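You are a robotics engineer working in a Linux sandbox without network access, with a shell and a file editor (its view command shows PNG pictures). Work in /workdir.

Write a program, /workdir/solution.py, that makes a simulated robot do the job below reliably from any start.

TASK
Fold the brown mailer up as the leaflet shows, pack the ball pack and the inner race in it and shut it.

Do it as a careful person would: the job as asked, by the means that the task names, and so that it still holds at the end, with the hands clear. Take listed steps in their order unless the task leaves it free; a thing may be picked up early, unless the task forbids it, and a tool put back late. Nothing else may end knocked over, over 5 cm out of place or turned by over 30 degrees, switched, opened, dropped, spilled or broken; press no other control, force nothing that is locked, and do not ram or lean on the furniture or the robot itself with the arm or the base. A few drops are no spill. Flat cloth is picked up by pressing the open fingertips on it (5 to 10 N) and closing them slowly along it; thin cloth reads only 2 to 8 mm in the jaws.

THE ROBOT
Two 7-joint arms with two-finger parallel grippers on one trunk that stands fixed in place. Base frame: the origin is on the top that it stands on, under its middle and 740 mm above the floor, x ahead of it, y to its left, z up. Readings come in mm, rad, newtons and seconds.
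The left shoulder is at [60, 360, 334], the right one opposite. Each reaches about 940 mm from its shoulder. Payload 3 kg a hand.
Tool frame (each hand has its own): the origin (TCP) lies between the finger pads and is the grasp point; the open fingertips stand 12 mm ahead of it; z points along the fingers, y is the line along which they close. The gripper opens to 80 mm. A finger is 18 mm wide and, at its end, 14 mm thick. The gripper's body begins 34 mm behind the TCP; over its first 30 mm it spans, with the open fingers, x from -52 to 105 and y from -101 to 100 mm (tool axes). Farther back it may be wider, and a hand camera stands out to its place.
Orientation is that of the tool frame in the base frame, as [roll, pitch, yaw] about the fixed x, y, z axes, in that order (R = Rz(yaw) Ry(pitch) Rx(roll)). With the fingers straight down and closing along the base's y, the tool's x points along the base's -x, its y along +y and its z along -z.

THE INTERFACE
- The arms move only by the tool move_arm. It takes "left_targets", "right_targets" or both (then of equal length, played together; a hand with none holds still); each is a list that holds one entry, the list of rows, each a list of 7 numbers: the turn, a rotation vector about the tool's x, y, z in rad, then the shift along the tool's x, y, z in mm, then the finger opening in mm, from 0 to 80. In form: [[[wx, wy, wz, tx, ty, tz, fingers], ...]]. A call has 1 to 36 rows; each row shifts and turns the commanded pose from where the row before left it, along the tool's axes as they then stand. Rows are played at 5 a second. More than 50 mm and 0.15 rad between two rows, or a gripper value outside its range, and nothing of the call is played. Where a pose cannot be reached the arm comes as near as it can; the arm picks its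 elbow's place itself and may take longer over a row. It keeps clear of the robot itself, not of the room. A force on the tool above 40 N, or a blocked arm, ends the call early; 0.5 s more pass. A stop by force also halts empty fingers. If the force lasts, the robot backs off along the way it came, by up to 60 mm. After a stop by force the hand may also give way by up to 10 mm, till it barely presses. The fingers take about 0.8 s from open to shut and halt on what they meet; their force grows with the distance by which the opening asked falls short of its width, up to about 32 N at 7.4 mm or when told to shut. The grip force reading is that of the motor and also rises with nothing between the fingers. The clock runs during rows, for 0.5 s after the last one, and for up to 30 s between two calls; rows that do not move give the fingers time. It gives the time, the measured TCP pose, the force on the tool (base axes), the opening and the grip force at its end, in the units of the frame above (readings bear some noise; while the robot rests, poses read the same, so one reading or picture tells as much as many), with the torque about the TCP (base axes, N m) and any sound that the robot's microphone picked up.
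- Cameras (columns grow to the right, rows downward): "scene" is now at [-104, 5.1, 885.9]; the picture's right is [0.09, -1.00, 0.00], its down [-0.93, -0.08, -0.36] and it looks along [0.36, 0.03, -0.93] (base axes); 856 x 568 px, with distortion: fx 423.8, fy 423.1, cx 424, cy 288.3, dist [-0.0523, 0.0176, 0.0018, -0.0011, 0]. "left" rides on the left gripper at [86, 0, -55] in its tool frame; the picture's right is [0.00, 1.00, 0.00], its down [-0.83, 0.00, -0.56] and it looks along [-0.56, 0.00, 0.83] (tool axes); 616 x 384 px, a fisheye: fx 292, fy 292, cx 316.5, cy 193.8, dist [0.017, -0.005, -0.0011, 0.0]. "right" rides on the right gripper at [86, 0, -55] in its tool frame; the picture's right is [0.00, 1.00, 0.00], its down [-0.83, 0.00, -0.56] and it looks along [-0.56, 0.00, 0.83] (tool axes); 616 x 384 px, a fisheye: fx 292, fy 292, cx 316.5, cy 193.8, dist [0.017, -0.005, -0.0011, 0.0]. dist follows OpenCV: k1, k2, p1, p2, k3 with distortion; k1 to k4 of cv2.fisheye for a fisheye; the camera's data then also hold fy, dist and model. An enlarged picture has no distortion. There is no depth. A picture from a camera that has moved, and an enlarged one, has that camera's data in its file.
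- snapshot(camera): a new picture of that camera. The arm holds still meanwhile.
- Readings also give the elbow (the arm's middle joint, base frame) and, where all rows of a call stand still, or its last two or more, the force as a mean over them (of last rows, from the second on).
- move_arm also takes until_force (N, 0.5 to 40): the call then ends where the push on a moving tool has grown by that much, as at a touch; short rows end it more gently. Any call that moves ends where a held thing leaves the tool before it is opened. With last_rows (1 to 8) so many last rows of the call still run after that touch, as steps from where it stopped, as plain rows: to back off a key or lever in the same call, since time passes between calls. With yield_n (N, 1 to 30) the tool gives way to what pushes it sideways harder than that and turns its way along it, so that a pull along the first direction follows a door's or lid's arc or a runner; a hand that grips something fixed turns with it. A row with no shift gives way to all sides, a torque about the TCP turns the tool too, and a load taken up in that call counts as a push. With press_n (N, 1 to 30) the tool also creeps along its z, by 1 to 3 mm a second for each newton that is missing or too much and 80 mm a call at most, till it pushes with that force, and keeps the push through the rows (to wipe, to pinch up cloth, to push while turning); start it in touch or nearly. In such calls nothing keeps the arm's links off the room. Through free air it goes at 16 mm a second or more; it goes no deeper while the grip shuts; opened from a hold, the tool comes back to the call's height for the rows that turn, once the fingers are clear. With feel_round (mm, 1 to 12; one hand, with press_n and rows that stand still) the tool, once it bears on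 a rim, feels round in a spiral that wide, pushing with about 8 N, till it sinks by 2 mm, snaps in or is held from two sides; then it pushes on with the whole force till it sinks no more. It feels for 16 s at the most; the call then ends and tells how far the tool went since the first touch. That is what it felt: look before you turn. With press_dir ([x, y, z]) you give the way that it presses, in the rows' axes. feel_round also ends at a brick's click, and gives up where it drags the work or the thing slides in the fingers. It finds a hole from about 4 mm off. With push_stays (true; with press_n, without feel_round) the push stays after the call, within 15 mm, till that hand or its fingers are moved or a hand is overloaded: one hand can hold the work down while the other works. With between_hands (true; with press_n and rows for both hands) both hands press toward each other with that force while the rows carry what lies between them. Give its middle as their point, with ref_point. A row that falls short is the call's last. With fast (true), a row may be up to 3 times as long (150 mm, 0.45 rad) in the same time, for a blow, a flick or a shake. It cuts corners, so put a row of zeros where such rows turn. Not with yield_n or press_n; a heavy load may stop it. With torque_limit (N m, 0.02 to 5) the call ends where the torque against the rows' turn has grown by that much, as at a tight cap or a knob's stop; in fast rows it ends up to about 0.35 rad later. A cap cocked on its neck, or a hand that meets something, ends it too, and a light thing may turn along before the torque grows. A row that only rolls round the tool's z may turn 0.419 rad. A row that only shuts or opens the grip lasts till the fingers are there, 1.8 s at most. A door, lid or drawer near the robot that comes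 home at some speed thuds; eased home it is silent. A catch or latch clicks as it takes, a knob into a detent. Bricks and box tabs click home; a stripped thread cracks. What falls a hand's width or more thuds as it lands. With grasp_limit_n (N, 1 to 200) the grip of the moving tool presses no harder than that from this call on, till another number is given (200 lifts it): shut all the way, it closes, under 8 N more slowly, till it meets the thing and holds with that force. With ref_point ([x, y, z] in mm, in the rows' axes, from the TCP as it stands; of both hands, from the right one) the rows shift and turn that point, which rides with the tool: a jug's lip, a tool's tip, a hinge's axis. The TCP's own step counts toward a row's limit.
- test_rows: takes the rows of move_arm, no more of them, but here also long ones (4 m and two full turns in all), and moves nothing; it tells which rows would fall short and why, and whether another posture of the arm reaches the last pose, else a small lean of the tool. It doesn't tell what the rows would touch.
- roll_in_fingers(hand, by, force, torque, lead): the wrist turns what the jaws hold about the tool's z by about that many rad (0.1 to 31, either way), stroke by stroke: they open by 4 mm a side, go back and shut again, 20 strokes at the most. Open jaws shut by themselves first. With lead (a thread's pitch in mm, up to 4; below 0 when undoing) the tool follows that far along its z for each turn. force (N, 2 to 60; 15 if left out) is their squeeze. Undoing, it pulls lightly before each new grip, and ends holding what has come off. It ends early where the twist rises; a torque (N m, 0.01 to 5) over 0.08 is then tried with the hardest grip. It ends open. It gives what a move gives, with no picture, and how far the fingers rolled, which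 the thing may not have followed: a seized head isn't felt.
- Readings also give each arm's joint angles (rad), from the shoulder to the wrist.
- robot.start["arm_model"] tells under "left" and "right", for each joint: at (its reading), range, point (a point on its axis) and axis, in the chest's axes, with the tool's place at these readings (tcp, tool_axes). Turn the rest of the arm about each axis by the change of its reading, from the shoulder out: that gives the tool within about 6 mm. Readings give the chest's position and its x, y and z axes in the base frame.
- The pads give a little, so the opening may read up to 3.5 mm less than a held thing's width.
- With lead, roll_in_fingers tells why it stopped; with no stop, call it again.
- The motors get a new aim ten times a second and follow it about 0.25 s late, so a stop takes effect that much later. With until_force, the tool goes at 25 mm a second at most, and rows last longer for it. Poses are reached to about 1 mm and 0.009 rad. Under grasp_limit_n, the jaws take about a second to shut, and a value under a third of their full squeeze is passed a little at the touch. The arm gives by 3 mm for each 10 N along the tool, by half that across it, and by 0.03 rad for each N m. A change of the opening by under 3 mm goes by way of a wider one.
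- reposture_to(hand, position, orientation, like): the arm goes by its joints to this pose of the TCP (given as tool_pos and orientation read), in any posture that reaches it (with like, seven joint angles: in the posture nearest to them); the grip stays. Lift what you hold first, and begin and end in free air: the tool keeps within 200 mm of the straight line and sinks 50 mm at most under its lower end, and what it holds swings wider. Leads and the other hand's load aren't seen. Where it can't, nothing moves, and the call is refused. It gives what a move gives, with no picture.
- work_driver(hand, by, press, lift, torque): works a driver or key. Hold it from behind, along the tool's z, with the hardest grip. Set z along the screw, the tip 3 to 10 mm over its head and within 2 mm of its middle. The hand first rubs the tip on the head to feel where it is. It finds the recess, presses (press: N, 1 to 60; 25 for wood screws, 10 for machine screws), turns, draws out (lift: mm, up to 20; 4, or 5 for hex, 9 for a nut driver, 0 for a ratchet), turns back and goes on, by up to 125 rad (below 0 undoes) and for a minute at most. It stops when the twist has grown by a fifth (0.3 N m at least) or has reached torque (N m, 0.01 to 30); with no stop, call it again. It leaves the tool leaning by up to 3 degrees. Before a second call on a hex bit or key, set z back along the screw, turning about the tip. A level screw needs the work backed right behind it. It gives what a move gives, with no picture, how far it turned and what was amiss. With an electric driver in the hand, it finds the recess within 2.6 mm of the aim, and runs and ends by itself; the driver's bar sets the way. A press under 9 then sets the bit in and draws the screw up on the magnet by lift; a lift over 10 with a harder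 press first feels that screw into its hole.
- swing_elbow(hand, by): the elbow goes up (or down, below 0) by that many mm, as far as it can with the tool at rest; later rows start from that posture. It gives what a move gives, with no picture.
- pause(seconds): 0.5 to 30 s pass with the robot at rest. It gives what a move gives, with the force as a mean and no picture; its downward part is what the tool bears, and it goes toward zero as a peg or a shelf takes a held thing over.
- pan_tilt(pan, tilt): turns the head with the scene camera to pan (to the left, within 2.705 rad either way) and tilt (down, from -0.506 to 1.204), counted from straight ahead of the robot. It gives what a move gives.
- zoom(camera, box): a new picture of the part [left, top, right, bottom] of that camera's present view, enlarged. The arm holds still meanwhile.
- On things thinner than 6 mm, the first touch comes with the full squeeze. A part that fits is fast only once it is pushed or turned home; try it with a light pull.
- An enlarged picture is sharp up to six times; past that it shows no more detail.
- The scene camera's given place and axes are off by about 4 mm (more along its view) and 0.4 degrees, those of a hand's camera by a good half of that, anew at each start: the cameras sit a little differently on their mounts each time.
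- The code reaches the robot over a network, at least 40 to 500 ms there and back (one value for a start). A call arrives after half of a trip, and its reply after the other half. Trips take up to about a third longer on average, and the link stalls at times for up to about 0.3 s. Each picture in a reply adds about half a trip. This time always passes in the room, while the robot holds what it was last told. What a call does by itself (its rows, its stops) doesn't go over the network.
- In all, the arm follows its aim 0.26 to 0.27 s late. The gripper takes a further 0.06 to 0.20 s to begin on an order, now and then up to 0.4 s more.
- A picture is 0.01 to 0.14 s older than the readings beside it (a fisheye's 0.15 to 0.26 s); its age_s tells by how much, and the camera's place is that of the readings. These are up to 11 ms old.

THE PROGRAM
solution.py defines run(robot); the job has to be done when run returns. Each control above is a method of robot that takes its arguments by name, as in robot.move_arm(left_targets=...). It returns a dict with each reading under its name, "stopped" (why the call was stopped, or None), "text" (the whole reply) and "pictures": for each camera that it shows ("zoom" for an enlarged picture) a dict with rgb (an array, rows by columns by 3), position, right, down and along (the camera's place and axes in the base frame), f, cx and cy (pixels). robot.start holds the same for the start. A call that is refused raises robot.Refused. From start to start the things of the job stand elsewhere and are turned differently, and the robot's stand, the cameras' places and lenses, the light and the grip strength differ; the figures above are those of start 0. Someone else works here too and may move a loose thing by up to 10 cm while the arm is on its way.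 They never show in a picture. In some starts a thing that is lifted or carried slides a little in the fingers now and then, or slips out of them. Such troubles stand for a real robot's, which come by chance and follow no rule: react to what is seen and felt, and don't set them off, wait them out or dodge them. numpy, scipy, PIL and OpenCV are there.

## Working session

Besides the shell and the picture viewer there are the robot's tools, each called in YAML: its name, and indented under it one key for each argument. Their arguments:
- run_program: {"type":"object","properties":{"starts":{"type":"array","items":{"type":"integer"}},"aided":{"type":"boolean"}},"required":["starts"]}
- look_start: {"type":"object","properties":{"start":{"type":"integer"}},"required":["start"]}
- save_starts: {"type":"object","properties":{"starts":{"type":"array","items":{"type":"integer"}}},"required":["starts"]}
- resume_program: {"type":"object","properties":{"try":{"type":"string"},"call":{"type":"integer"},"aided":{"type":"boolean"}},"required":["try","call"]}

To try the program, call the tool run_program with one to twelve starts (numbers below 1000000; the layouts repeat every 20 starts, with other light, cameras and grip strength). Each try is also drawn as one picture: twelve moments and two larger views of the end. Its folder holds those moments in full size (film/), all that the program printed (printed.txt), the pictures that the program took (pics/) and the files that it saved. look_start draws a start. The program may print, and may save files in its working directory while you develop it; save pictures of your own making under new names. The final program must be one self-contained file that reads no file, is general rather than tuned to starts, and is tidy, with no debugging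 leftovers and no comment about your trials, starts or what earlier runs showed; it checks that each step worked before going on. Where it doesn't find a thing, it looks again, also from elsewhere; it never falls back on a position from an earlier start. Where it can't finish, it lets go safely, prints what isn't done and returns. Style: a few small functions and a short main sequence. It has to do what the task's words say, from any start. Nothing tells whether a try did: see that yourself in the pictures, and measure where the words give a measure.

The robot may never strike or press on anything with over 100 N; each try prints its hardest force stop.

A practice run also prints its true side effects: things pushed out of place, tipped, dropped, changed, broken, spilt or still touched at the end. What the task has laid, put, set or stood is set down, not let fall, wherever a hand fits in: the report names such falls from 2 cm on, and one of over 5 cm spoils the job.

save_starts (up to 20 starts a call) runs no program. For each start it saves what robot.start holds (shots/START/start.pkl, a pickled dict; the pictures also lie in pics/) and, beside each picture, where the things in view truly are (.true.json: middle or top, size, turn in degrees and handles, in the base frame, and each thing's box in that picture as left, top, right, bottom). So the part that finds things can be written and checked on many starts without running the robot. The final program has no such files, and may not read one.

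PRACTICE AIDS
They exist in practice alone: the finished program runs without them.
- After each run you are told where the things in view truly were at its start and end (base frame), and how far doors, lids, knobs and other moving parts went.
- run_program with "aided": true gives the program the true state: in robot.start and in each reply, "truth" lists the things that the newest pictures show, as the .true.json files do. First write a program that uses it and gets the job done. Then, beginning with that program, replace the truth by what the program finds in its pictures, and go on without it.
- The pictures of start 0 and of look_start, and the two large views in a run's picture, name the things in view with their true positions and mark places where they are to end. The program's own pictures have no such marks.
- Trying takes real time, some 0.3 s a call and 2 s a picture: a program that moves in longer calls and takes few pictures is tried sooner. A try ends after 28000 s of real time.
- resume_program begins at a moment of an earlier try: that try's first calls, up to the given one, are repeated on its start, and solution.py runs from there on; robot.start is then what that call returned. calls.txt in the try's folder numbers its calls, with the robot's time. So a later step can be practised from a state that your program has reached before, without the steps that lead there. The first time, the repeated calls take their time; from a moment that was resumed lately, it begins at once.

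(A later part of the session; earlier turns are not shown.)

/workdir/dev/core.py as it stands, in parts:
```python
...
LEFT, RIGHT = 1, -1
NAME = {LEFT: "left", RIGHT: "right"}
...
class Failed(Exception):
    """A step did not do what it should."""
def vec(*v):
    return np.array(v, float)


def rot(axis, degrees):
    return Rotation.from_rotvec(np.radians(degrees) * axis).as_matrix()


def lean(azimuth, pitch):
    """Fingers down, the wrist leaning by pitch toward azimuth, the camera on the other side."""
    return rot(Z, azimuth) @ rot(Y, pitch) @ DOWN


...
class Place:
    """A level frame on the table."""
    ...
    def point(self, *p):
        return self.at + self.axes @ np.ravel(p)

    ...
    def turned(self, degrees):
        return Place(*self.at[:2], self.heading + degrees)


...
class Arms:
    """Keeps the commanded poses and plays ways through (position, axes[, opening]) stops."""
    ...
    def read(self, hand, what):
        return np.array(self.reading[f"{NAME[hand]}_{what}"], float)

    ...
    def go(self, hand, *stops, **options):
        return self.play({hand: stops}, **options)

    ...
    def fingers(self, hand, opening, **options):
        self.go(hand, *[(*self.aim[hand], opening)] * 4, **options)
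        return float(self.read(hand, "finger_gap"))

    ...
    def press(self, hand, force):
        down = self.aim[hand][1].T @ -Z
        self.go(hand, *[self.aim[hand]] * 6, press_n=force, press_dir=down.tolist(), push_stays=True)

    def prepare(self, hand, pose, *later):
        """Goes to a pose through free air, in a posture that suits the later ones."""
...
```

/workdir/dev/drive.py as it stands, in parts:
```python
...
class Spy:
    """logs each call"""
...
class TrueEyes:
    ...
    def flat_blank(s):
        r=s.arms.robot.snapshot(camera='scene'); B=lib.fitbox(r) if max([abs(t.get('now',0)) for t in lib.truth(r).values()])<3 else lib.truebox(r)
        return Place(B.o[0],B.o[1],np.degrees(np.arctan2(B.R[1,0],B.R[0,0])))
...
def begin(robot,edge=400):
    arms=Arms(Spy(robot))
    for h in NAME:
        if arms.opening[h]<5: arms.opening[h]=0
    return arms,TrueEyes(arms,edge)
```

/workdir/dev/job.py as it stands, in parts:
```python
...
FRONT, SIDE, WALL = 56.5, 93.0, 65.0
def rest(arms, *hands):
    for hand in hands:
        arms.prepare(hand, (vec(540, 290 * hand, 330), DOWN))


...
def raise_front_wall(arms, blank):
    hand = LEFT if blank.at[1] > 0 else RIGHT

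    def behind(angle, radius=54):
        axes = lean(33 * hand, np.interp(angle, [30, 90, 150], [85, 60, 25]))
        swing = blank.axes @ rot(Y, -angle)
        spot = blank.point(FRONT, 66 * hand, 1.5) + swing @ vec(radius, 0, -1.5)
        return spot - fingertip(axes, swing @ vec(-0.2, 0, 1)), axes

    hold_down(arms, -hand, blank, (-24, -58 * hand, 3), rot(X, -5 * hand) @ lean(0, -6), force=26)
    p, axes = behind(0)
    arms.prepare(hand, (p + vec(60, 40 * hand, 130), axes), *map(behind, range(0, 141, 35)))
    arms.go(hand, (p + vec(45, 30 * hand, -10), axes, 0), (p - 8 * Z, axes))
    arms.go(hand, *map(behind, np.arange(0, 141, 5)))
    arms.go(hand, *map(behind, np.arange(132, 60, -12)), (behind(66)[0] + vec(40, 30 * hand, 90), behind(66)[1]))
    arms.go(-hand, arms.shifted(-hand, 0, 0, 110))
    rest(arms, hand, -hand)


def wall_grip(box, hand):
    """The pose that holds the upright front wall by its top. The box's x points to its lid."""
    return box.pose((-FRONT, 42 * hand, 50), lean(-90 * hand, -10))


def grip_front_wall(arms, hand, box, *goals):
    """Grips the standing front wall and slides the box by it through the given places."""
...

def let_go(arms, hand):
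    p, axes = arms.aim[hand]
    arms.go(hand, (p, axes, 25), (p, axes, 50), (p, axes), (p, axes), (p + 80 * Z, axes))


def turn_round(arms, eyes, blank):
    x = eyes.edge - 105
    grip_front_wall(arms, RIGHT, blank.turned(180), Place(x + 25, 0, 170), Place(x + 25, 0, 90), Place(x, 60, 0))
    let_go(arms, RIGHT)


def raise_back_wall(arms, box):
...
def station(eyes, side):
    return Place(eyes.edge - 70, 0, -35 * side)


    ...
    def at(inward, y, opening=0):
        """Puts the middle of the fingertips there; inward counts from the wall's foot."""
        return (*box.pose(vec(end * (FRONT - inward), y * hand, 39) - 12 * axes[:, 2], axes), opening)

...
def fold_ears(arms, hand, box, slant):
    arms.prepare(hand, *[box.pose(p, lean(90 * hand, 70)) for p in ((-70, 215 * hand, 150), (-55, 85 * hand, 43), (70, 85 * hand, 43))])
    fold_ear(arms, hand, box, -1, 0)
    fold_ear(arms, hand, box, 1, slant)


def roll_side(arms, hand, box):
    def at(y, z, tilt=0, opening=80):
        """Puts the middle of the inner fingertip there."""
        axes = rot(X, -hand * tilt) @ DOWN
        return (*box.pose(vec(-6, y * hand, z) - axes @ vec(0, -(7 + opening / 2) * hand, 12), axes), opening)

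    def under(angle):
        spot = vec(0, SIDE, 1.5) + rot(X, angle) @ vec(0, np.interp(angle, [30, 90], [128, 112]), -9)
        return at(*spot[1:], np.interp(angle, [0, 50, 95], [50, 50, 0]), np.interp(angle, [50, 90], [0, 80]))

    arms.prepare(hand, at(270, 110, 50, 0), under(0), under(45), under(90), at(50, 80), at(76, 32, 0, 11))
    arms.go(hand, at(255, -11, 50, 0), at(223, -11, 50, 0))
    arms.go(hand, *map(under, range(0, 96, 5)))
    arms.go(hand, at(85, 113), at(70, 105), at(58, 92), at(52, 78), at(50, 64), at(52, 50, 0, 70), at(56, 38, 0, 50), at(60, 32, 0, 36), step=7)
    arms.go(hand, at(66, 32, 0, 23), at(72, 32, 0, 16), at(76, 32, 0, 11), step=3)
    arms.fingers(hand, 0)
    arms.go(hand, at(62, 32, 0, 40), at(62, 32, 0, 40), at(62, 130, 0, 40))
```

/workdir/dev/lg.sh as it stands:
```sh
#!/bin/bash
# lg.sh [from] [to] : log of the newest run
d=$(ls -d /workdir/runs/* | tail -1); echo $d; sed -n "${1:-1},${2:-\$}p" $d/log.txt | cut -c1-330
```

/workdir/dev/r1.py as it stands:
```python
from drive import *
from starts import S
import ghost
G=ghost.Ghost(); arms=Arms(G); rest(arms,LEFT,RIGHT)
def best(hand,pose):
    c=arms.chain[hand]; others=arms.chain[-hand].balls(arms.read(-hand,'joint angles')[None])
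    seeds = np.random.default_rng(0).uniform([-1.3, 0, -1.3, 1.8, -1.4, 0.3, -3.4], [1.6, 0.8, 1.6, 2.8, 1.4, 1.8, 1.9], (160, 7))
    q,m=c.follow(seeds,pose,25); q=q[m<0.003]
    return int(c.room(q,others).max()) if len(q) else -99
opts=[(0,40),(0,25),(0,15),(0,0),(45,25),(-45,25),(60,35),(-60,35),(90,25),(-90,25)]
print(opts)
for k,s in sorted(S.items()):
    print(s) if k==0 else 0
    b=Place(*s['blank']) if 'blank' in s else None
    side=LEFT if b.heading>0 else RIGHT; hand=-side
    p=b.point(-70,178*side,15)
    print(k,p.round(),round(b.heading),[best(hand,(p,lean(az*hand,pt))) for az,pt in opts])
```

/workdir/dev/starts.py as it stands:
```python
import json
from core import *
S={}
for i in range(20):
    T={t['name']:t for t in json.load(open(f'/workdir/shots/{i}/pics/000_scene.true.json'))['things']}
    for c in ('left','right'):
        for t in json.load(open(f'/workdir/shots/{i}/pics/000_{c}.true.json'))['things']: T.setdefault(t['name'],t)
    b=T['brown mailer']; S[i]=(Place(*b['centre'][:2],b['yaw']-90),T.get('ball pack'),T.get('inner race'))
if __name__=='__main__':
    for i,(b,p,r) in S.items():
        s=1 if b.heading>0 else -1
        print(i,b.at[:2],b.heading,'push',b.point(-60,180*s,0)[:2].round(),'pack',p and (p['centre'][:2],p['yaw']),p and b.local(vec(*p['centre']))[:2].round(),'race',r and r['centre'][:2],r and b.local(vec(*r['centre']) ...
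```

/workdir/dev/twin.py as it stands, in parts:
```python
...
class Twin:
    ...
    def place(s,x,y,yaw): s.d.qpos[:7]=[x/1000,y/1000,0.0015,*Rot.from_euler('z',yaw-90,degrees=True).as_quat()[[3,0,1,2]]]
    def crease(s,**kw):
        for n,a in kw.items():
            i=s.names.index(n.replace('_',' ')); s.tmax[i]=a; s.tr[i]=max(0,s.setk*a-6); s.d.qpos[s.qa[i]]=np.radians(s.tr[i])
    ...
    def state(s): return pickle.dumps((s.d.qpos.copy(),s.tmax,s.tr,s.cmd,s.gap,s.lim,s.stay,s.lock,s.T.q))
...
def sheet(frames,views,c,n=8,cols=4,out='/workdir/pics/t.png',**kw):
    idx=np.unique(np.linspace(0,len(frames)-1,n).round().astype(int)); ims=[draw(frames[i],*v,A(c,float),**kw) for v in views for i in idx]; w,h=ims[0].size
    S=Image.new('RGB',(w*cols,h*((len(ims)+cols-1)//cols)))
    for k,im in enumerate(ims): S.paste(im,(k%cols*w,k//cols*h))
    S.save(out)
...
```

```bash
cd /workdir/dev; sed -i "/print(s) if k==0/d; s/b=Place(\*s\['blank'\]) if 'blank' in s else None/b=s[0]/" r1.py; python r1.py 2>&1 | tail -24; python starts.py
```

```text
[(0, 40), (0, 25), (0, 15), (0, 0), (45, 25), (-45, 25), (60, 35), (-60, 35), (90, 25), (-90, 25)]
0 [ 106. -164.   15.] -19 [37, 18, 0, -29, 33, -15, 28, -36, 19, -35]
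1 [ 158. -182.   15.] -14 [41, 23, 9, -15, 20, -12, 60, -37, 37, -30]
2 [ 104. -167.   15.] -16 [34, 10, -2, -30, 34, -18, 30, -39, 18, -38]
3 [ 87. 157.  15.] 17 [33, 8, -8, -34, 17, -17, 14, -38, 0, -38]
4 [112. 142.  15.] 15 [54, 29, 7, -26, 21, 0, 15, -19, 15, -18]
5 [ 53. 100.  15.] 28 [12, 0, -13, -30, -49, -18, -50, -14, -52, -18]
6 [118. 171.  15.] 21 [36, 14, -1, -26, 42, -16, 41, -38, 23, -36]
7 [ 56. 129.  15.] 23 [27, 11, -11, -36, -21, -13, -21, -31, -40, -34]
8 [ 43. -94.  15.] -28 [1, -11, -21, -36, -58, -25, -56, -14, -62, -22]
9 [137. 119.  15.] 13 [71, 47, 23, -14, 29, 24, 19, 5, 28, 8]
10 [ 156. -166.   15.] -2 [51, 32, 17, -14, 23, -2, 62, -26, 45, -19]
11 [  64. -105.   15.] -33 [25, 12, -2, -33, -38, -10, -42, -12, -40, -15]
12 [132. 174.  15.] 20 [39, 19, 2, -22, 34, -14, 52, -37, 28, -33]
13 [123. -87.  15.] -30 [49, 30, 21, -13, 7, 16, -4, 23, -5, 25]
14 [175. 188.  15.] 13 [40, 25, 12, -11, 11, -12, 59, -38, 42, -29]
15 [145. 193.  15.] 11 [29, 12, -2, -23, 25, -23, 44, -48, 24, -42]
16 [131. 134.  15.] 19 [66, 39, 17, -20, 31, 11, 23, -7, 30, -4]
17 [116. 209.  15.] 11 [10, -8, -21, -33, 7, -42, 18, -66, 1, -62]
18 [ 110. -164.   15.] -27 [38, 15, 0, -28, 36, -14, 31, -35, 23, -33]
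19 [ 81. 145.  15.] 24 [38, 11, -6, -37, 3, -12, 0, -32, -11, -33]
0 [230. -18.] -19.0 push [ 115. -169.] pack ([259.0, 381.0], 33.0) [-102.  387.] race [225.0, -296.0] [  86. -264.]
1 [269. -26.] -14.0 push [ 167. -186.] pack ([263.0, 397.0], -130.0) [-108.  409.] race [340.0, -283.0] [ 131. -232.]
2 [220. -15.] -16.0 push [ 113. -171.] pack ([350.0, 248.0], -62.0) [ 52. 289.] race [230.0, -305.0] [  90. -276.]
3 [206.   7.] 17.0 push [ 96. 162.] pack ([224.0, 314.0], 16.0) [107. 288.] race [174.0, -260.0] [-109. -246.]
4 [226. -12.] 15.0 push [121. 146.] pack ([299.0, 316.0], -109.0) [155. 298.] race [210.0, -295.0] [ -89. -269.]
5 [198. -24.] 28.0 push [ 61. 107.] pack ([225.0, 319.0], 93.0) [185. 290.] race [224.0, -289.0] [-101. -246.]
6 [247.  30.] 21.0 push [126. 177.] pack ([303.0, 393.0], -104.0) [182. 319.] race [257.0, -361.0] [-131. -369.]
7 [190.  -7.] 23.0 push [ 64. 135.] pack ([231.0, 354.0], -44.0) [179. 316.] race [334.0, -313.0] [  13. -338.]
8 [188.  30.] -28.0 push [  51. -101.] pack ([277.0, 322.0], 111.0) [-59. 300.] race [209.0, -305.0] [ 176. -286.]
9 [245. -39.] 13.0 push [146. 123.] pack ([217.0, 333.0], -98.0) [ 56. 369.] race [203.0, -343.0] [-109. -287.]
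10 [232.   9.] -2.0 push [ 166. -169.] pack ([139.0, 246.0], -54.0) [-101.  234.] race [69.0, -221.0] [-155. -236.]
11 [220.   6.] -33.0 push [  72. -112.] pack ([324.0, 324.0], -73.0) [-86. 323.] race [231.0, -346.0] [ 201. -289.]
12 [259.  31.] 20.0 push [141. 180.] pack ([259.0, 460.0], 168.0) [147. 403.] race [346.0, -238.0] [ -10. -283.]
13 [273.  32.] -30.0 push [131. -94.] pack ([209.0, 303.0], 99.0) [-191.  203.] race [228.0, -326.0] [ 140. -333.]
14 [283.  30.] 13.0 push [184. 192.] pack ([303.0, 345.0], -136.0) [ 90. 302.] race [331.0, -247.0] [ -16. -281.]
15 [248.  32.] 11.0 push [155. 197.] pack ([333.0, 278.0], -158.0) [130. 225.] race [329.0, -415.0] [  -6. -454.]
16 [255. -12.] 19.0 push [140. 139.] pack ([311.0, 333.0], -178.0) [165. 308.] race [190.0, -293.0] [-153. -245.]
17 [219.  48.] 11.0 push [126. 213.] pack ([262.0, 327.0], 59.0) [ 95. 266.] race [288.0, -286.0] [   4. -341.]
18 [253. -37.] -27.0 push [ 118. -170.] pack ([246.0, 388.0], -157.0) [-199.  375.] race [314.0, -338.0] [ 191. -240.]
19 [217.  11.] 24.0 push [ 89. 151.] pack ([342.0, 243.0], 98.0) [209. 161.] race [302.0, -336.0] [ -63. -352.]
```

```bash
cd /workdir
python - <<'E'
s=open('dev/job.py').read()
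s=s.replace("""    hand = LEFT if blank.at[1] > 0 else RIGHT

    def behind(angle, radius=54):""","""    hand = max(NAME, key=lambda h: blank.point(110, 66 * h, 0)[0])

    def behind(angle, radius=54):""")
open('dev/job.py','w').write(s)
E
cat > solution.py <<'E'
import sys; sys.path.insert(0,'/workdir/dev')
from drive import *
def run(robot):
    arms,eyes=begin(robot)
    try:
        rest(arms,LEFT,RIGHT)
        raise_front_wall(arms,eyes.flat_blank()); turn_round(arms,eyes,eyes.flat_blank())
        raise_back_wall(arms,eyes.box())
        rest(arms,LEFT,RIGHT)
        box=station(eyes,LEFT); grip_front_wall(arms,RIGHT,eyes.box(),box); eyes.box()
        fold_ears(arms,LEFT,box,24); eyes.box()
        arms.robot.chunk=5
        roll_side(arms,LEFT,box)
    except Failed as e: print('FAILED',e)
    eyes.box()
E
```

```text
(no output)
```

resume_program:
  try: "025_start0"
  call: 44
  aided: true

```text
start 0: the program ran to its end; ended at 301 s after 71 calls; force stops 0; side effects: parcel front is still touched; picture: runs/029_start0/film.png
truly, at the start (base frame, mm): brown mailer middle [230.0, -18.0, 2.0], turned 71.0 degrees; ball pack middle [259.0, 381.0, 10.0], turned 33.0 degrees; brown mailer inside top [226.0, -16.0, 3.0], turned 71.0 degrees; inner race middle [225.0, -296.0, 10.0], turned 119.0 degrees; brown mailer front wall middle [314.0, -46.0, 2.0], turned to 0.0 degrees (shut 90.0, open 0.0); brown mailer right front ear middle [350.0, 63.0, 2.0], turned to -0.0 degrees (shut 90.0, open 0.0); brown mailer left front ear middle [276.0, -155.0, 2.0], turned to -0.0 degrees (shut 90.0, open 0.0); brown mailer right inner wall middle [293.0, 169.0, 2.0], turned to 0.0 degrees (shut 90.0, open 0.0); brown mailer right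 wall top middle [282.0, 136.0, 2.0], turned to 0.0 degrees (shut 90.0, open 0.0)
truly, at the end (base frame, mm): brown mailer middle [332.0, 0.0, 2.0], turned -125.0 degrees; ball pack middle [259.0, 381.0, 10.0], turned 33.0 degrees; brown mailer inside top [335.0, -2.0, 3.0], turned -125.0 degrees; inner race middle [225.0, -296.0, 10.0], turned 119.0 degrees; brown mailer front wall middle [285.0, 33.0, 34.0], turned to 89.7 degrees (shut 90.0, open 0.0); brown mailer left inner wall middle [395.0, 90.0, 77.0], turned to 63.2 degrees (shut 90.0, open 0.0); brown mailer right front ear middle [219.0, -61.0, 33.0], turned to -1.0 degrees (shut 90.0, open 0.0); brown mailer left wall top middle [410.0, 111.0, 55.0], turned to 29.7 degrees (shut 90.0, open 0.0); brown mailer right outer wall middle [259.0, -103.0, 2.0], turned to 0.3 degrees (shut 90.0, open 0.0); brown mailer left front ear middle [358.0, 93.0, 33.0], turned to 86.4 degrees (shut 90.0, open 0.0); brown mailer left back ear middle [425.0, 47.0, 41.0], turned to 84.5 degrees (shut 90.0, open 0.0); brown mailer left outer wall middle [397.0, 93.0, 27.0], turned to 50.3 degrees (shut 90.0, open 0.0); brown mailer left lid wing middle [486.0, 21.0, 107.0], turned to 1.2 degrees (shut 90.0, open 0.0); brown mailer back wall middle [391.0, -42.0, 30.0], turned to 61.3 degrees (shut 90.0, open 0.0); brown mailer right wall top middle [238.0, -132.0, 2.0], turned to -0.4 degrees (shut 90.0, open 0.0); brown mailer right back ear middle [324.0, -135.0, 29.0], turned to -0.8 degrees (shut 90.0, open 0.0)
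truly, parts that move: brown mailer front wall turns from 90 (shut) to 0 (open) degrees: 0 at the start, 0 to 136.2 on the way, 89.7 at the end; brown mailer right front ear turns from 90 (shut) to 0 (open) degrees: -0 at the start, -2.6 to -0 on the way, -1 at the end; brown mailer left front ear turns from 90 (shut) to 0 (open) degrees: -0 at the start, -2.6 to 160.4 on the way, 86.4 at the end; brown mailer right inner wall turns from 90 (shut) to 0 (open) degrees: 0 at the start, 0 to 0.5 on the way, 0.4 at the end; brown mailer right wall top turns from 90 (shut) to 0 (open) degrees: 0 at the start, -0.4 to 0 on the way, -0.4 at the end; brown mailer left back ear turns from 90 (shut) to 0 (open) degrees: 0 at the start, -3.2 to 159.9 on the way, 84.5 at the end; brown mailer left wall top turns from 90 (shut) to 0 (open) degrees: 1.3 at the start, 0.8 to 60 on the way, 29.7 at the end; brown mailer left outer wall turns from 90 (shut) to 0 (open) degrees: -0 at the start, -0 to 90.4 on the way, 50.3 at the end
```

```bash
cd /workdir; dev/lg.sh 8 | sed 's/ose now lies on the row.s line, as far along as the tool got//'
```

```text
/workdir/runs/029_start0
8 137 repo raise_front_:63 r p[511.9,-48.8,123.3] F[0,0,-1] g0.0 [0.3,0.9,0.0,1.5,0.9,1.9,0.6]  |  @312,24,2 y105 t0
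9 139 move raise_front_:64 r p[455.5,-13.3,-14.9] F[7,-8,0] g0.0   |  @311,24,2 y105 t0
10 146 move raise_front_:65 r p[354.6,-24.8,52.2] F[4,-3,4] g0.0   | lfe-3 F136 rfe-3 @310,23,2 y105 t0
11 149 move raise_front_:66 r p[465.5,-43.3,136.6] F[0,0,0] g0.0   | F70 @310,23,2 y105 t0
12 151 move raise_front_:67 l p[275.3,79.0,116.7] F[0,0,-1] g0.1   | F70 @310,23,2 y105 t0
13 153 repo rest:8 r p[539.9,-289.9,329.3] F[0,0,0] g0.0 [0.2,-0.2,-0.1,2.3,-0.0,1.0,0.2]  | F70 @310,23,2 y105 t0
14 156 repo rest:8 l p[540.1,290.3,330.5] F[0,0,0] g0.1 [0.2,-0.2,-0.0,2.3,0.0,1.0,0.1]  | F70 @310,23,2 y105 t0
15 0 snap    | F70 @310,23,2 y105 t0
16 164 repo grip_front_w:85 r p[365.3,81.7,259.8] F[-1,0,-1] g0.0 [-0.3,0.6,1.5,2.1,-0.7,1.3,-3.5]  | F70 @310,23,2 y105 t0
17 166 move grip_front_w:86 r p[364.6,80.8,49.9] F[1,0,0] g50.4   | F70 @310,23,2 y105 t0
18 168 move grip_front_w:87 r p[364.7,81.6,52.3] F[1,1,3] g2.5   | F89 @320,27,2 y105 t0
19 176 move grip_front_w:89 r p[239.8,18.9,52.2] F[1,1,7] g2.6   | F89 @297,61,2 y270 t0
20 179 move let_go:94 r p[239.4,19.3,128.2] F[0,0,1] g49.6   | F70 @299,60,2 y270 t0
21 0 snap    | F70 @299,60,2 y270 t0
22 184 repo hold_down:46 r p[289.3,30.8,124.5] F[1,0,0] g49.6 [0.1,0.2,0.9,2.5,-0.4,0.5,1.3]  | F70 @299,60,2 y270 t0
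23 186 move hold_down:47 r p[287.8,29.5,19.0] F[1,0,0] g0.2   | F70 @299,60,2 y270 t0
24 188 move hold_down:48 r p[288.0,29.7,15.4] F[0,0,-1] g0.2   | F70 @299,60,2 y270 t0
25 190 move hold_down:49 r p[288.0,29.8,15.1] F[-3,-6,20] g0.2   | F70 @299,60,2 y270 t0
26 193 repo raise_back_w:112 l p[540.0,223.3,133.5] F[-1,0,0] g0.1 [-0.1,0.7,0.0,2.0,1.1,1.7,0.4]  | F70 @299,61,2 y270 t0
27 195 move raise_back_w:113 l p[489.3,192.2,-31.9] F[0,0,-1] g0.1   | F70 @299,61,2 y270 t0
28 201 move raise_back_w:114 l p[475.2,186.5,79.0] F[1,0,-1] g0.1   | lw2 F70 B39 @300,61,2 y270 t0
29 202 move raise_back_w:115 r p[288.4,30.4,117.6] F[1,0,1] g0.2   | F70 B38 @298,60,2 y271 t0
30 207 repo hold_down:46 r p[290.6,-139.3,126.0] F[0,0,0] g0.2 [0.7,-0.2,0.0,2.9,0.2,0.6,-1.1]  | B38 @298,60,2 y271 t0
31 209 move hold_down:47 r p[291.1,-139.9,21.7] F[0,0,0] g0.2   | B38 @297,60,2 y271 t0
32 211 move hold_down:48 r p[290.4,-140.4,17.8] F[1,-1,1] g0.2   | B38 @297,60,2 y271 t0
33 213 move hold_down:49 r p[290.4,-140.2,15.5] F[-2,-3,22] g0.2   | B38 @297,60,2 y271 t0
34 218 move raise_back_w:117 l p[298.7,124.0,66.9] F[4,0,5] g0.1   | lbe-3 L6 B138 rbe-3 F70 @293,60,2 y272 t0
35 222 move raise_back_w:118 l p[440.2,186.2,110.6] F[0,0,0] g0.1   | B66 @293,60,2 y272 t0
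36 223 move raise_back_w:119 l p[499.9,247.0,130.4] F[0,-1,0] g0.1   | F70 B66 @293,60,2 y272 t0
37 225 move raise_back_w:120 r p[290.6,-139.6,119.6] F[0,0,0] g0.2   | F70 B66 @293,60,2 y272 t0
38 227 repo rest:8 l p[539.6,289.9,330.0] F[0,0,-1] g0.1 [0.1,-0.2,0.1,2.3,0.0,1.0,0.1]  | F70 B66 @293,60,2 y272 t0
39 230 repo rest:8 r p[539.9,-290.5,329.7] F[0,0,1] g0.2 [0.2,-0.2,-0.0,2.3,-0.0,1.0,0.1]  | B66 @293,60,2 y272 t0
40 0 snap    | B66 @293,60,2 y272 t0
41 233 repo grip_front_w:85 r p[225.9,16.4,259.4] F[0,0,-1] g0.2 [0.6,-0.4,0.6,2.7,0.5,0.7,-0.8]  | F70 B66 @293,60,2 y272 t0
42 235 move grip_front_w:86 r p[226.4,14.1,50.7] F[0,0,0] g49.6   | F70 B66 @293,60,2 y272 t0
43 238 move grip_front_w:87 r p[226.6,14.1,51.9] F[0,1,4] g2.9   | F90 B63 @282,60,2 y272 t0
44 240 move grip_front_w:89 r p[259.7,-2.9,51.9] F[-1,0,3] g2.9   | F90 B59 @331,1,2 y235 t0
45 0 snap    | F90 B59 @331,0,2 y235 t0
46 243 repo fold_ears:145 l p[396.2,216.2,150.1] F[0,0,0] g0.1 [-0.0,0.3,0.0,2.4,0.9,1.5,0.3]  | F90 B59 @331,0,2 y235 t0
47 245 move fold_ear:136 l p[342.0,164.7,42.2] F[0,0,-1] g0.1   | F90 B59 @331,0,2 y235 t0
48 248 move fold_ear:137 l p[374.8,101.2,42.8] F[1,0,1] g0.1   | lfe87 F90 B59 @331,0,2 y235 t0
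49 251 move fold_ear:139 l p[334.5,98.8,42.9] F[0,0,0] g66.2   | lfe124 F90 B59 @332,0,2 y235 t0
50 253 move fold_ear:140 l p[334.7,98.5,43.2] F[1,0,1] g10.8   | lfe160 F90 B59 @331,1,2 y235 t0
51 257 move fold_ear:141 l p[401.1,196.1,43.0] F[1,0,0] g0.0   | F90 lfe86 B59 @332,0,2 y235 t0
52 259 move fold_ear:136 l p[493.6,58.0,42.4] F[0,0,0] g0.0   | F90 B59 lfe86 @332,0,2 y235 t0
53 262 move fold_ear:137 l p[409.8,77.3,42.7] F[1,0,1] g0.0   | lbe87 F90 lfe86 B90 @331,0,2 y235 t0
54 265 move fold_ear:139 l p[435.9,28.9,42.4] F[1,1,0] g65.7   | lbe121 F90 B66 lfe86 @332,0,2 y235 t0
55 269 move fold_ear:140 l p[435.9,29.2,42.7] F[0,1,2] g16.0   | lbe160 F90 B71 lfe86 @332,0,2 y235 t0
56 272 move fold_ear:141 l p[503.6,124.9,42.4] F[0,0,0] g0.0   | F90 lbe87 B62 lfe86 @332,0,2 y235 t0
57 0 snap    | F90 lbe87 B61 lfe86 @332,0,2 y235 t0
58 276 repo roll_side:160 l p[487.4,235.6,112.1] F[-1,1,1] g0.0 [0.0,0.4,0.0,2.2,0.7,1.2,-1.1]  | F90 B60 lfe86 lbe87 @332,0,2 y235 t0
59 278 move roll_side:161 l p[461.5,197.1,-8.8] F[0,0,0] g0.0   | F90 B60 lfe86 lbe87 @332,0,2 y235 t0
60 280 move roll_side:162 l p[456.7,192.4,38.4] F[-1,0,-1] g0.0   | li6 F90 lt7 lo14 B60 lfe86 lbe87 @332,0,2 y235 t0
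61 282 move roll_side:162 l p[440.9,168.8,85.4] F[1,1,0] g0.0   | li7 F90 lt8 lo37 lfe86 lbe87 B60 @331,0,2 y235 t0
62 284 move roll_side:162 l p[423.5,143.7,106.7] F[-1,1,0] g39.3   | li6 F90 lt7 lo65 lfe88 lbe87 B60 @332,0,2 y235 t0
63 286 move roll_side:162 l p[405.8,118.5,126.3] F[0,1,0] g79.9   | F90 li5 lt6 lo90 lfe90 lbe90 B60 @331,0,2 y235 t0
64 288 move roll_side:163 l p[392.6,99.8,116.9] F[1,1,1] g79.7   | F90 li14 lt28 lo90 lfe90 lbe92 B60 @331,0,2 y235 t0
65 290 move roll_side:163 l p[383.4,86.6,95.1] F[1,2,1] g79.7   | lt60 F90 li14 lo90 lfe90 lbe97 B60 @331,0,2 y235 t0
66 292 move roll_side:163 l p[380.6,81.8,73.5] F[1,0,4] g76.5   | lt44 lo90 li65 F90 lfe90 lbe95 B60 @331,0,2 y235 t0
67 294 move roll_side:163 l p[372.8,69.3,50.4] F[-5,-8,15] g37.5   | li100 lo89 lt39 lfe90 F90 lbe90 B61 @333,2,2 y235 t0
68 296 move roll_side:164 l p[373.8,70.9,49.9] F[-9,-11,17] g32.3   | li110 lo90 lt33 lfe90 F90 lbe90 B61 @334,3,2 y235 t0
69 297 move roll_side:165 l p[374.0,71.1,49.8] F[-9,-11,16] g31.6   | li111 lo90 lt32 lfe90 F90 lbe90 B61 @334,3,2 y235 t0
70 301 move roll_side:166 l p[376.9,76.3,141.4] F[0,-1,0] g40.6   | F90 li63 lt30 lfe86 lbe84 lo51 B61 @331,0,2 y235 t0
71 0 snap    | F90 li63 lt30 lfe86 lbe84 lo50 B61 @331,0,2 y235 t0
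```

```bash
cd /workdir
cd dev; python - <<'E'
s=open('job.py').read()
a=s.index("def roll_side")
s=s[:a]+'''def brace_walls(arms, hand, box):
    """Moves the grip to the corner and down, so that the gripper's body keeps the back ear, and so the back wall, in place."""
    axes = rot(Y, 1.5) @ lean(-90 * hand, 0)
    start = arms.aim[hand]
    arms.go(hand, (*start, 20), (*start, 40), start, box.pose((-FRONT - 3, 80 * hand, 50), axes), step=10)
    arms.go(hand, box.pose((-FRONT, 80 * hand, 50), axes))
    arms.fingers(hand, 0)

    def behind(x, y):
        pose = lean(-90 * hand, 70)
        return (*box.pose(vec(x - 33, -y * hand, 39) - 12 * pose[:, 2], pose), 66)

    arms.go(-hand, behind(100, 150), behind(100, 78), step=25)
    arms.go(-hand, behind(58, 78), step=6)
    arms.go(hand, box.pose((-FRONT, 80 * hand, 36), axes), step=3)
    arms.press(hand, 28)
    arms.go(-hand, behind(70, 78), behind(70, 190), step=25)


'''+s[a:]
open('job.py','w').write(s)
E
cat > t2.py <<'E'
from drive import *
import twin,time
if os.path.exists('log.txt'): os.remove('log.txt')
T=twin.Twin(330,0,270+20,400); T.crease(front_wall=131,back_wall=126,left_front_ear=158,left_back_ear=158,right_front_ear=158,right_back_ear=158); T.film=True
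arms=Arms(Spy(T)); eyes=TrueEyes(arms)
try:
    rest(arms,LEFT,RIGHT)
    box=station(eyes,RIGHT); grip_front_wall(arms,LEFT,eyes.box(),box); 
    arms.prepare(RIGHT,box.pose((70,-215,150),lean(-90,70)),box.pose((70,-85,43),lean(-90,70))); arms.go(RIGHT,box.pose((70,-200,43),lean(-90,70)));T.frames=[]
    brace_walls(arms,LEFT,box); twin.sheet(T.frames,[(150,25)],[330,0,60],n=12,sc=0.9,out='/workdir/pics/t0.png')
    T.frames=[]; roll_side(arms,RIGHT,box)
except Failed as e: print('FAILED',e)
open('/tmp/s2.pkl','wb').write(T.state())
twin.sheet(T.frames,[(215,8)],[330,-50,80],n=12,sc=0.9)
E
time python t2.py; cut -c1-250 log.txt | tail -n +7
```

```text
  [hits] brace_wall:162 {('right lid wing/0', 'Hright body'): 11.5}
  [hits] brace_wall:163 {('right lid wing/0', 'Hright body'): 13.1}
  [hits] brace_wall:164 {('right lid wing/0', 'Hright body'): 14.0}
  [hits] brace_wall:165 {('right lid wing/0', 'Hright body'): 15.5, ('left back ear/0', 'Hleft body'): 16.0}
  [hits] brace_wall:166 {('right lid wing/0', 'Hright body'): 17.2, ('left back ear/0', 'Hleft body'): 17.2}
  [hits] roll_side:179 {('left back ear/0', 'Hleft body'): 18.9}
  [hits] roll_side:180 {('left back ear/0', 'Hleft body'): 19.2}
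  [hits] roll_side:181 {('left back ear/0', 'Hleft body'): 20.7, ('front wall/0', 'Hleft body'): 20.7}
  [hits] roll_side:182 {('front wall/0', 'Hleft body'): 25.2, ('left back ear/0', 'Hleft body'): 25.2}
  [hits] roll_side:183 {('front wall/0', 'Hleft body'): 29.7, ('left back ear/0', 'Hleft body'): 29.7}
  [hits] roll_side:184 {('front wall/0', 'Hleft body'): 30.8, ('left back ear/0', 'Hleft body'): 30.8}
  [hits] roll_side:185 {('front wall/0', 'Hleft body'): 32.1, ('left back ear/0', 'Hleft body'): 32.1}
7 5 move grip_front_w:89 l p[259.6,2.0,50.1] F[0,0,0] g2.9   | F90 B64 rfe86 rbe86 lfe86 lbe86 @330,0,2 y305 t0
8 5 repo  r p[510.6,-136.0,150.0] F[0,0,0] g80.0 [0.1,0.5,0.0,2.0,1.0,1.5,0.5]  | F90 B64 rfe86 rbe86 lfe86 lbe86 @330,0,2 y305 t0
9 7 move  r p[502.1,-123.7,43.0] F[0,0,0] g80.0   | F89 B64 rfe86 rbe86 lfe86 lbe86 @330,0,2 y305 t1
10 8 move brace_walls:154 l p[235.4,31.4,49.9] F[0,0,0] g40.0   | F71 B64 rfe86 rbe86 lfe86 lbe86 @343,9,2 y303 t0
11 9 move brace_walls:155 l p[237.9,33.1,49.9] F[0,0,0] g40.0   | F71 B64 rfe86 rbe86 lfe86 lbe86 @343,9,2 y303 t0
12 10 move brace_walls:156 l p[237.8,33.1,50.1] F[0,0,1] g2.9   | F91 B64 rfe86 rbe86 lfe86 lbe86 @328,1,2 y305 t0
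13 12 move brace_walls:162 r p[436.2,-34.8,43.1] F[0,0,0] g66.0   | F91 B63 rfe86 rbe108 lfe86 lbe86 @328,1,2 y305 t0
14 14 move brace_walls:163 r p[402.4,-58.7,43.2] F[4,1,0] g65.5   | F92 B70 rfe91 rbe104 lfe86 lbe86 @323,-8,3 y299 t1
15 16 move brace_walls:164 l p[237.5,32.8,42.8] F[-7,-4,22] g4.6   | F92 B71 rfe90 rbe104 lfe84 lbe86 @324,-8,2 y299 t1
16 17 move brace_walls:165 l p[237.4,32.7,35.8] F[-7,-4,28] g4.6   | F90 B72 rfe89 rbe103 lfe84 lbe87 @324,-8,2 y299 t0
17 19 move brace_walls:166 r p[475.2,-143.8,43.6] F[0,0,0] g66.0   | F90 B73 rfe72 rbe86 lfe86 lbe104 @330,3,2 y306 t0
18 19 repo roll_side:179 r p[487.8,-235.8,112.4] F[0,0,0] g66.0 [-0.0,0.4,0.0,2.2,0.7,1.2,-1.1]  | F90 B73 rfe72 rbe86 lfe86 lbe104 @330,3,2 y306 t0
19 21 move roll_side:180 r p[460.8,-197.3,-8.7] F[0,0,0] g-0.0   | F89 B73 rfe72 rbe86 lfe85 lbe104 @330,3,2 y306 t0
20 25 move roll_side:181 r p[404.9,-117.5,125.9] F[0,0,0] g80.0   | F89 B72 rfe72 rbe86 rt9 lfe84 lbe105 @330,3,2 y306 t0
21 30 move roll_side:182 r p[373.8,-73.1,44.0] F[0,0,0] g36.0   | F89 B72 rfe74 rbe86 rt9 lfe84 lbe106 @330,3,2 y306 t0
22 31 move roll_side:183 r p[375.9,-76.0,44.0] F[0,0,0] g11.0   | F89 B72 rfe84 rbe86 rt9 lfe84 lbe106 @330,3,2 y306 t0
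23 32 move roll_side:184 r p[375.6,-75.5,44.0] F[-2,3,0] g2.8   | F89 B71 rfe89 rbe86 rt9 lfe84 lbe106 @330,3,2 y306 t0
24 34 move roll_side:185 r p[376.1,-76.3,142.0] F[0,0,0] g40.0   | F89 B71 rfe72 rbe86 rt9 lfe84 lbe106 @330,3,2 y306 t0
real	0m47.164s
user	0m46.516s
sys	0m0.374s
```

```bash
cd /workdir/dev; python - <<'E'
s=open('job.py').read()
a=s.index("def wall_grip"); b=s.index("def let_go")
s=s[:a]+'''def grip_front_wall(arms, hand, box, offset, *goals):
    """Grips the standing front wall, offset from its middle, and slides the box through the goals. The box's x points to its lid."""
    way = [Place(*box.point(-12, 0, 0)[:2], box.heading)]
    for goal in goals:
        last, turn = way[-1], (goal.heading - way[-1].heading + 180) % 360 - 180
        count = 1 + int(max(abs(turn) / 4, np.linalg.norm(goal.at - last.at) / 10))
        way += [Place(*(last.at + k * (goal.at - last.at))[:2], last.heading + k * turn) for k in np.arange(1, count + 1) / count]
    way = [place.pose((-FRONT, offset * hand, 50), lean(-90 * hand, -10)) for place in way]
    p, axes = way[0]
    beside = p - box.axes @ vec(0, 15 * hand, 0)
    arms.prepare(hand, (beside + 210 * Z, axes), *way)
    arms.go(hand, (beside + 60 * Z, axes, 50), (beside, axes), (beside, axes), ((beside + p) / 2, axes), (p, axes))
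    if not 0.5 < arms.fingers(hand, 0) < 6:
        raise Failed("the front wall is not in the fingers")
    arms.go(hand, *way)


'''+s[b:]
s=s.replace("blank.turned(180), Place","blank.turned(180), 42, Place")
a=s.index("def brace_walls"); b=s.index("def roll_side")
s=s[:a]+'''def brace_back_wall(arms, holder, box):
    """One hand pushes the lid upright; the holder sinks till its body keeps the back ear, and so the back wall, in place."""
    hand, axes = -holder, lean(-90 * holder, 70)

    def behind(angle, y=122):
        return box.pose(vec(FRONT, y * hand, 0) + rot(Y, -angle) @ vec(135, 0, -16) - 12 * axes[:, 2], axes)

    arms.go(hand, behind(45, 200), behind(45))
    arms.go(hand, *map(behind, range(48, 100, 3)))
    p, tool = arms.aim[holder]
    arms.go(holder, (p + 14 * tool[:, 2], rot(box.axes[:, 1], 2) @ tool), step=3)
    arms.press(holder, 26)
    arms.go(hand, behind(80), behind(80, 230))


'''+s[b:]
s=s.replace("at(223, -11, 50, 0))","at(217, -11, 50, 0))").replace("[128, 112]","[123, 112]")
open('job.py','w').write(s)
s=open('t2.py').read()
s=s.replace("eyes.box(),box)","eyes.box(),76,box)").replace("brace_walls","brace_back_wall")
open('t2.py','w').write(s)
E
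time python t2.py; cut -c1-250 log.txt | tail -n +5
```

```text
  [arm] grip_front:81 {'l wall': 12} {'l': [0.6, -0.6, 0.5, 2.8, 0.4, 0.7, -0.5]}
  [arm] grip_front:82 {'l q4': 10} {'l': [0.9, 0.2, 0.1, 2.9, -0.1, -0.2, -0.1]}
  [arm] grip_front:83 {'l q4': 10} {'l': [0.9, 0.2, 0.1, 2.9, -0.1, -0.2, -0.1]}
  [arm] grip_front:85 {'l q4': 10} {'l': [1.2, 0.3, -0.0, 2.9, 0.1, -0.1, 0.0]}
  [hits] brace_back:154 {('lid/0', 'Hleft body'): 11.0, ('left lid wing/0', 'Hleft body'): 12.3}
  [hits] brace_back:156 {('left lid wing/0', 'Hleft body'): 12.9}
  [hits] brace_back:157 {('left lid wing/0', 'Hleft body'): 14.4}
  [hits] brace_back:158 {('left lid wing/0', 'Hleft body'): 16.1, ('lid/0', 'Hleft body'): 16.2, ('left back ear/0', 'Hleft body'): 16.7, ('front wall/0', 'Hleft body'): 16.9}
  [hits] roll_side:171 {('front wall/0', 'Hleft body'): 17.6, ('left back ear/0', 'Hleft body'): 17.6}
  [hits] roll_side:172 {('front wall/0', 'Hleft body'): 17.9, ('left back ear/0', 'Hleft body'): 17.9}
  [hits] roll_side:173 {('front wall/0', 'Hleft body'): 19.4, ('left back ear/0', 'Hleft body'): 19.4}
  [hits] roll_side:174 {('front wall/0', 'Hleft body'): 23.9, ('left back ear/0', 'Hleft body'): 23.9, ('right lid wing/0', 'Hright blackbox'): 26.2, ('right lid wing/0', 'Hright body'): 26.4}
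  [click right]
  [hits] roll_side:175 {('front wall/0', 'Hleft body'): 28.4, ('right lid wing/0', 'Hright blackbox'): 28.4, ('left back ear/0', 'Hleft body'): 28.4, ('right lid wing/0', 'Hright link7'): 29.1}
  [hits] roll_side:176 {('front wall/0', 'Hleft body'): 29.5, ('right lid wing/0', 'Hright blackbox'): 29.5}
  [hits] roll_side:177 {('front wall/0', 'Hleft body'): 30.8, ('right lid wing/0', 'Hright blackbox'): 30.8, ('right lid wing/0', 'Hright link7'): 30.8, ('right lid wing/0', 'Hright body'): 31.3}
5 3 move grip_front_w:82 l p[239.6,48.0,50.0] F[0,0,0] g50.0   | F71 B64 rfe86 rbe86 lfe86 lbe86 @330,-0,2 y290 t0
6 4 move grip_front_w:83 l p[239.6,48.0,50.1] F[0,0,0] g2.9   | F90 B64 rfe86 rbe86 lfe86 lbe86 @318,-3,2 y290 t0
7 6 move grip_front_w:85 l p[240.1,29.8,50.1] F[0,0,0] g2.9   | F90 B64 rfe86 rbe86 lfe86 lbe86 @330,1,2 y305 t0
8 6 repo  r p[510.6,-136.0,150.0] F[0,0,0] g80.0 [0.1,0.5,0.0,2.0,1.0,1.5,0.5]  | F90 B64 rfe86 rbe86 lfe86 lbe86 @330,1,2 y305 t0
9 7 move  r p[502.1,-123.7,43.0] F[0,0,0] g80.0   | F89 B64 rfe86 rbe86 lfe86 lbe86 @330,1,2 y305 t0
10 9 move brace_back_w:153 r p[540.2,-15.5,88.2] F[0,0,0] g80.0   | F89 B63 rfe86 rbe86 lfe86 lbe86 @330,1,2 y305 t1
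11 13 move brace_back_w:154 r p[449.1,-79.9,140.2] F[4,1,1] g79.6   | F90 B92 rfe86 rbe86 rw30 lfe84 lbe86 @325,-14,9 y295 t3
12 14 move brace_back_w:156 l p[241.0,28.7,43.2] F[-1,2,22] g5.5   | F91 B92 rfe86 rbe86 rw34 lfe82 lbe86 @325,-15,6 y296 t2
13 16 move brace_back_w:157 l p[241.1,28.3,39.7] F[0,-1,25] g5.6   | F90 B92 rfe86 rbe86 rw32 lfe80 lbe86 @325,-15,5 y296 t2
14 18 move brace_back_w:158 r p[545.9,-142.8,134.3] F[0,0,0] g80.0   | F91 B87 rfe86 rbe86 rw14 lfe75 lbe88 @329,0,2 y305 t0
15 18 repo roll_side:171 r p[487.8,-235.8,112.4] F[0,0,0] g80.0 [-0.1,0.4,0.1,2.2,0.7,1.2,-1.1]  | F91 B87 rfe86 rbe86 rw14 lfe75 lbe88 @329,0,2 y305 t0
16 19 move roll_side:172 r p[457.4,-192.4,-8.7] F[0,0,0] g-0.0   | F91 B87 rfe86 rbe86 rw14 lfe83 lbe89 @328,2,2 y305 t0
17 24 move roll_side:173 r p[405.4,-118.1,126.7] F[3,-4,3] g79.4   | F90 B84 rfe89 rbe89 ro89 rt4 ri4 rw92 lfe83 lbe95 @328,2,2 y305 t0
18 28 move roll_side:174 r p[373.6,-73.0,44.7] F[-2,0,2] g36.3   | F91 B85 rfe89 rbe89 ro88 rt72 ri83 rw126 lfe83 lbe96 @328,2,2 y305 t0
19 30 move roll_side:175 r p[375.7,-76.0,43.9] F[-1,-1,0] g11.2   | F91 B88 rfe89 rbe89 ro90 rt90 ri90 rw124 lfe83 lbe86 @329,2,2 y305 t0
20 31 move roll_side:176 r p[375.5,-76.0,43.8] F[-2,-1,-1] g9.5   | F91 B88 rfe89 rbe89 ro89 rt90 ri90 rw125 lfe82 lbe86 @329,1,2 y305 t0
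21 32 move roll_side:177 r p[376.1,-76.3,142.0] F[0,0,0] g40.0   | F91 B88 rfe89 rbe90 ro90 rt90 ri90 rw88 lfe80 lbe86 @329,1,2 y305 t0
real	0m48.288s
user	0m47.862s
sys	0m0.348s
```

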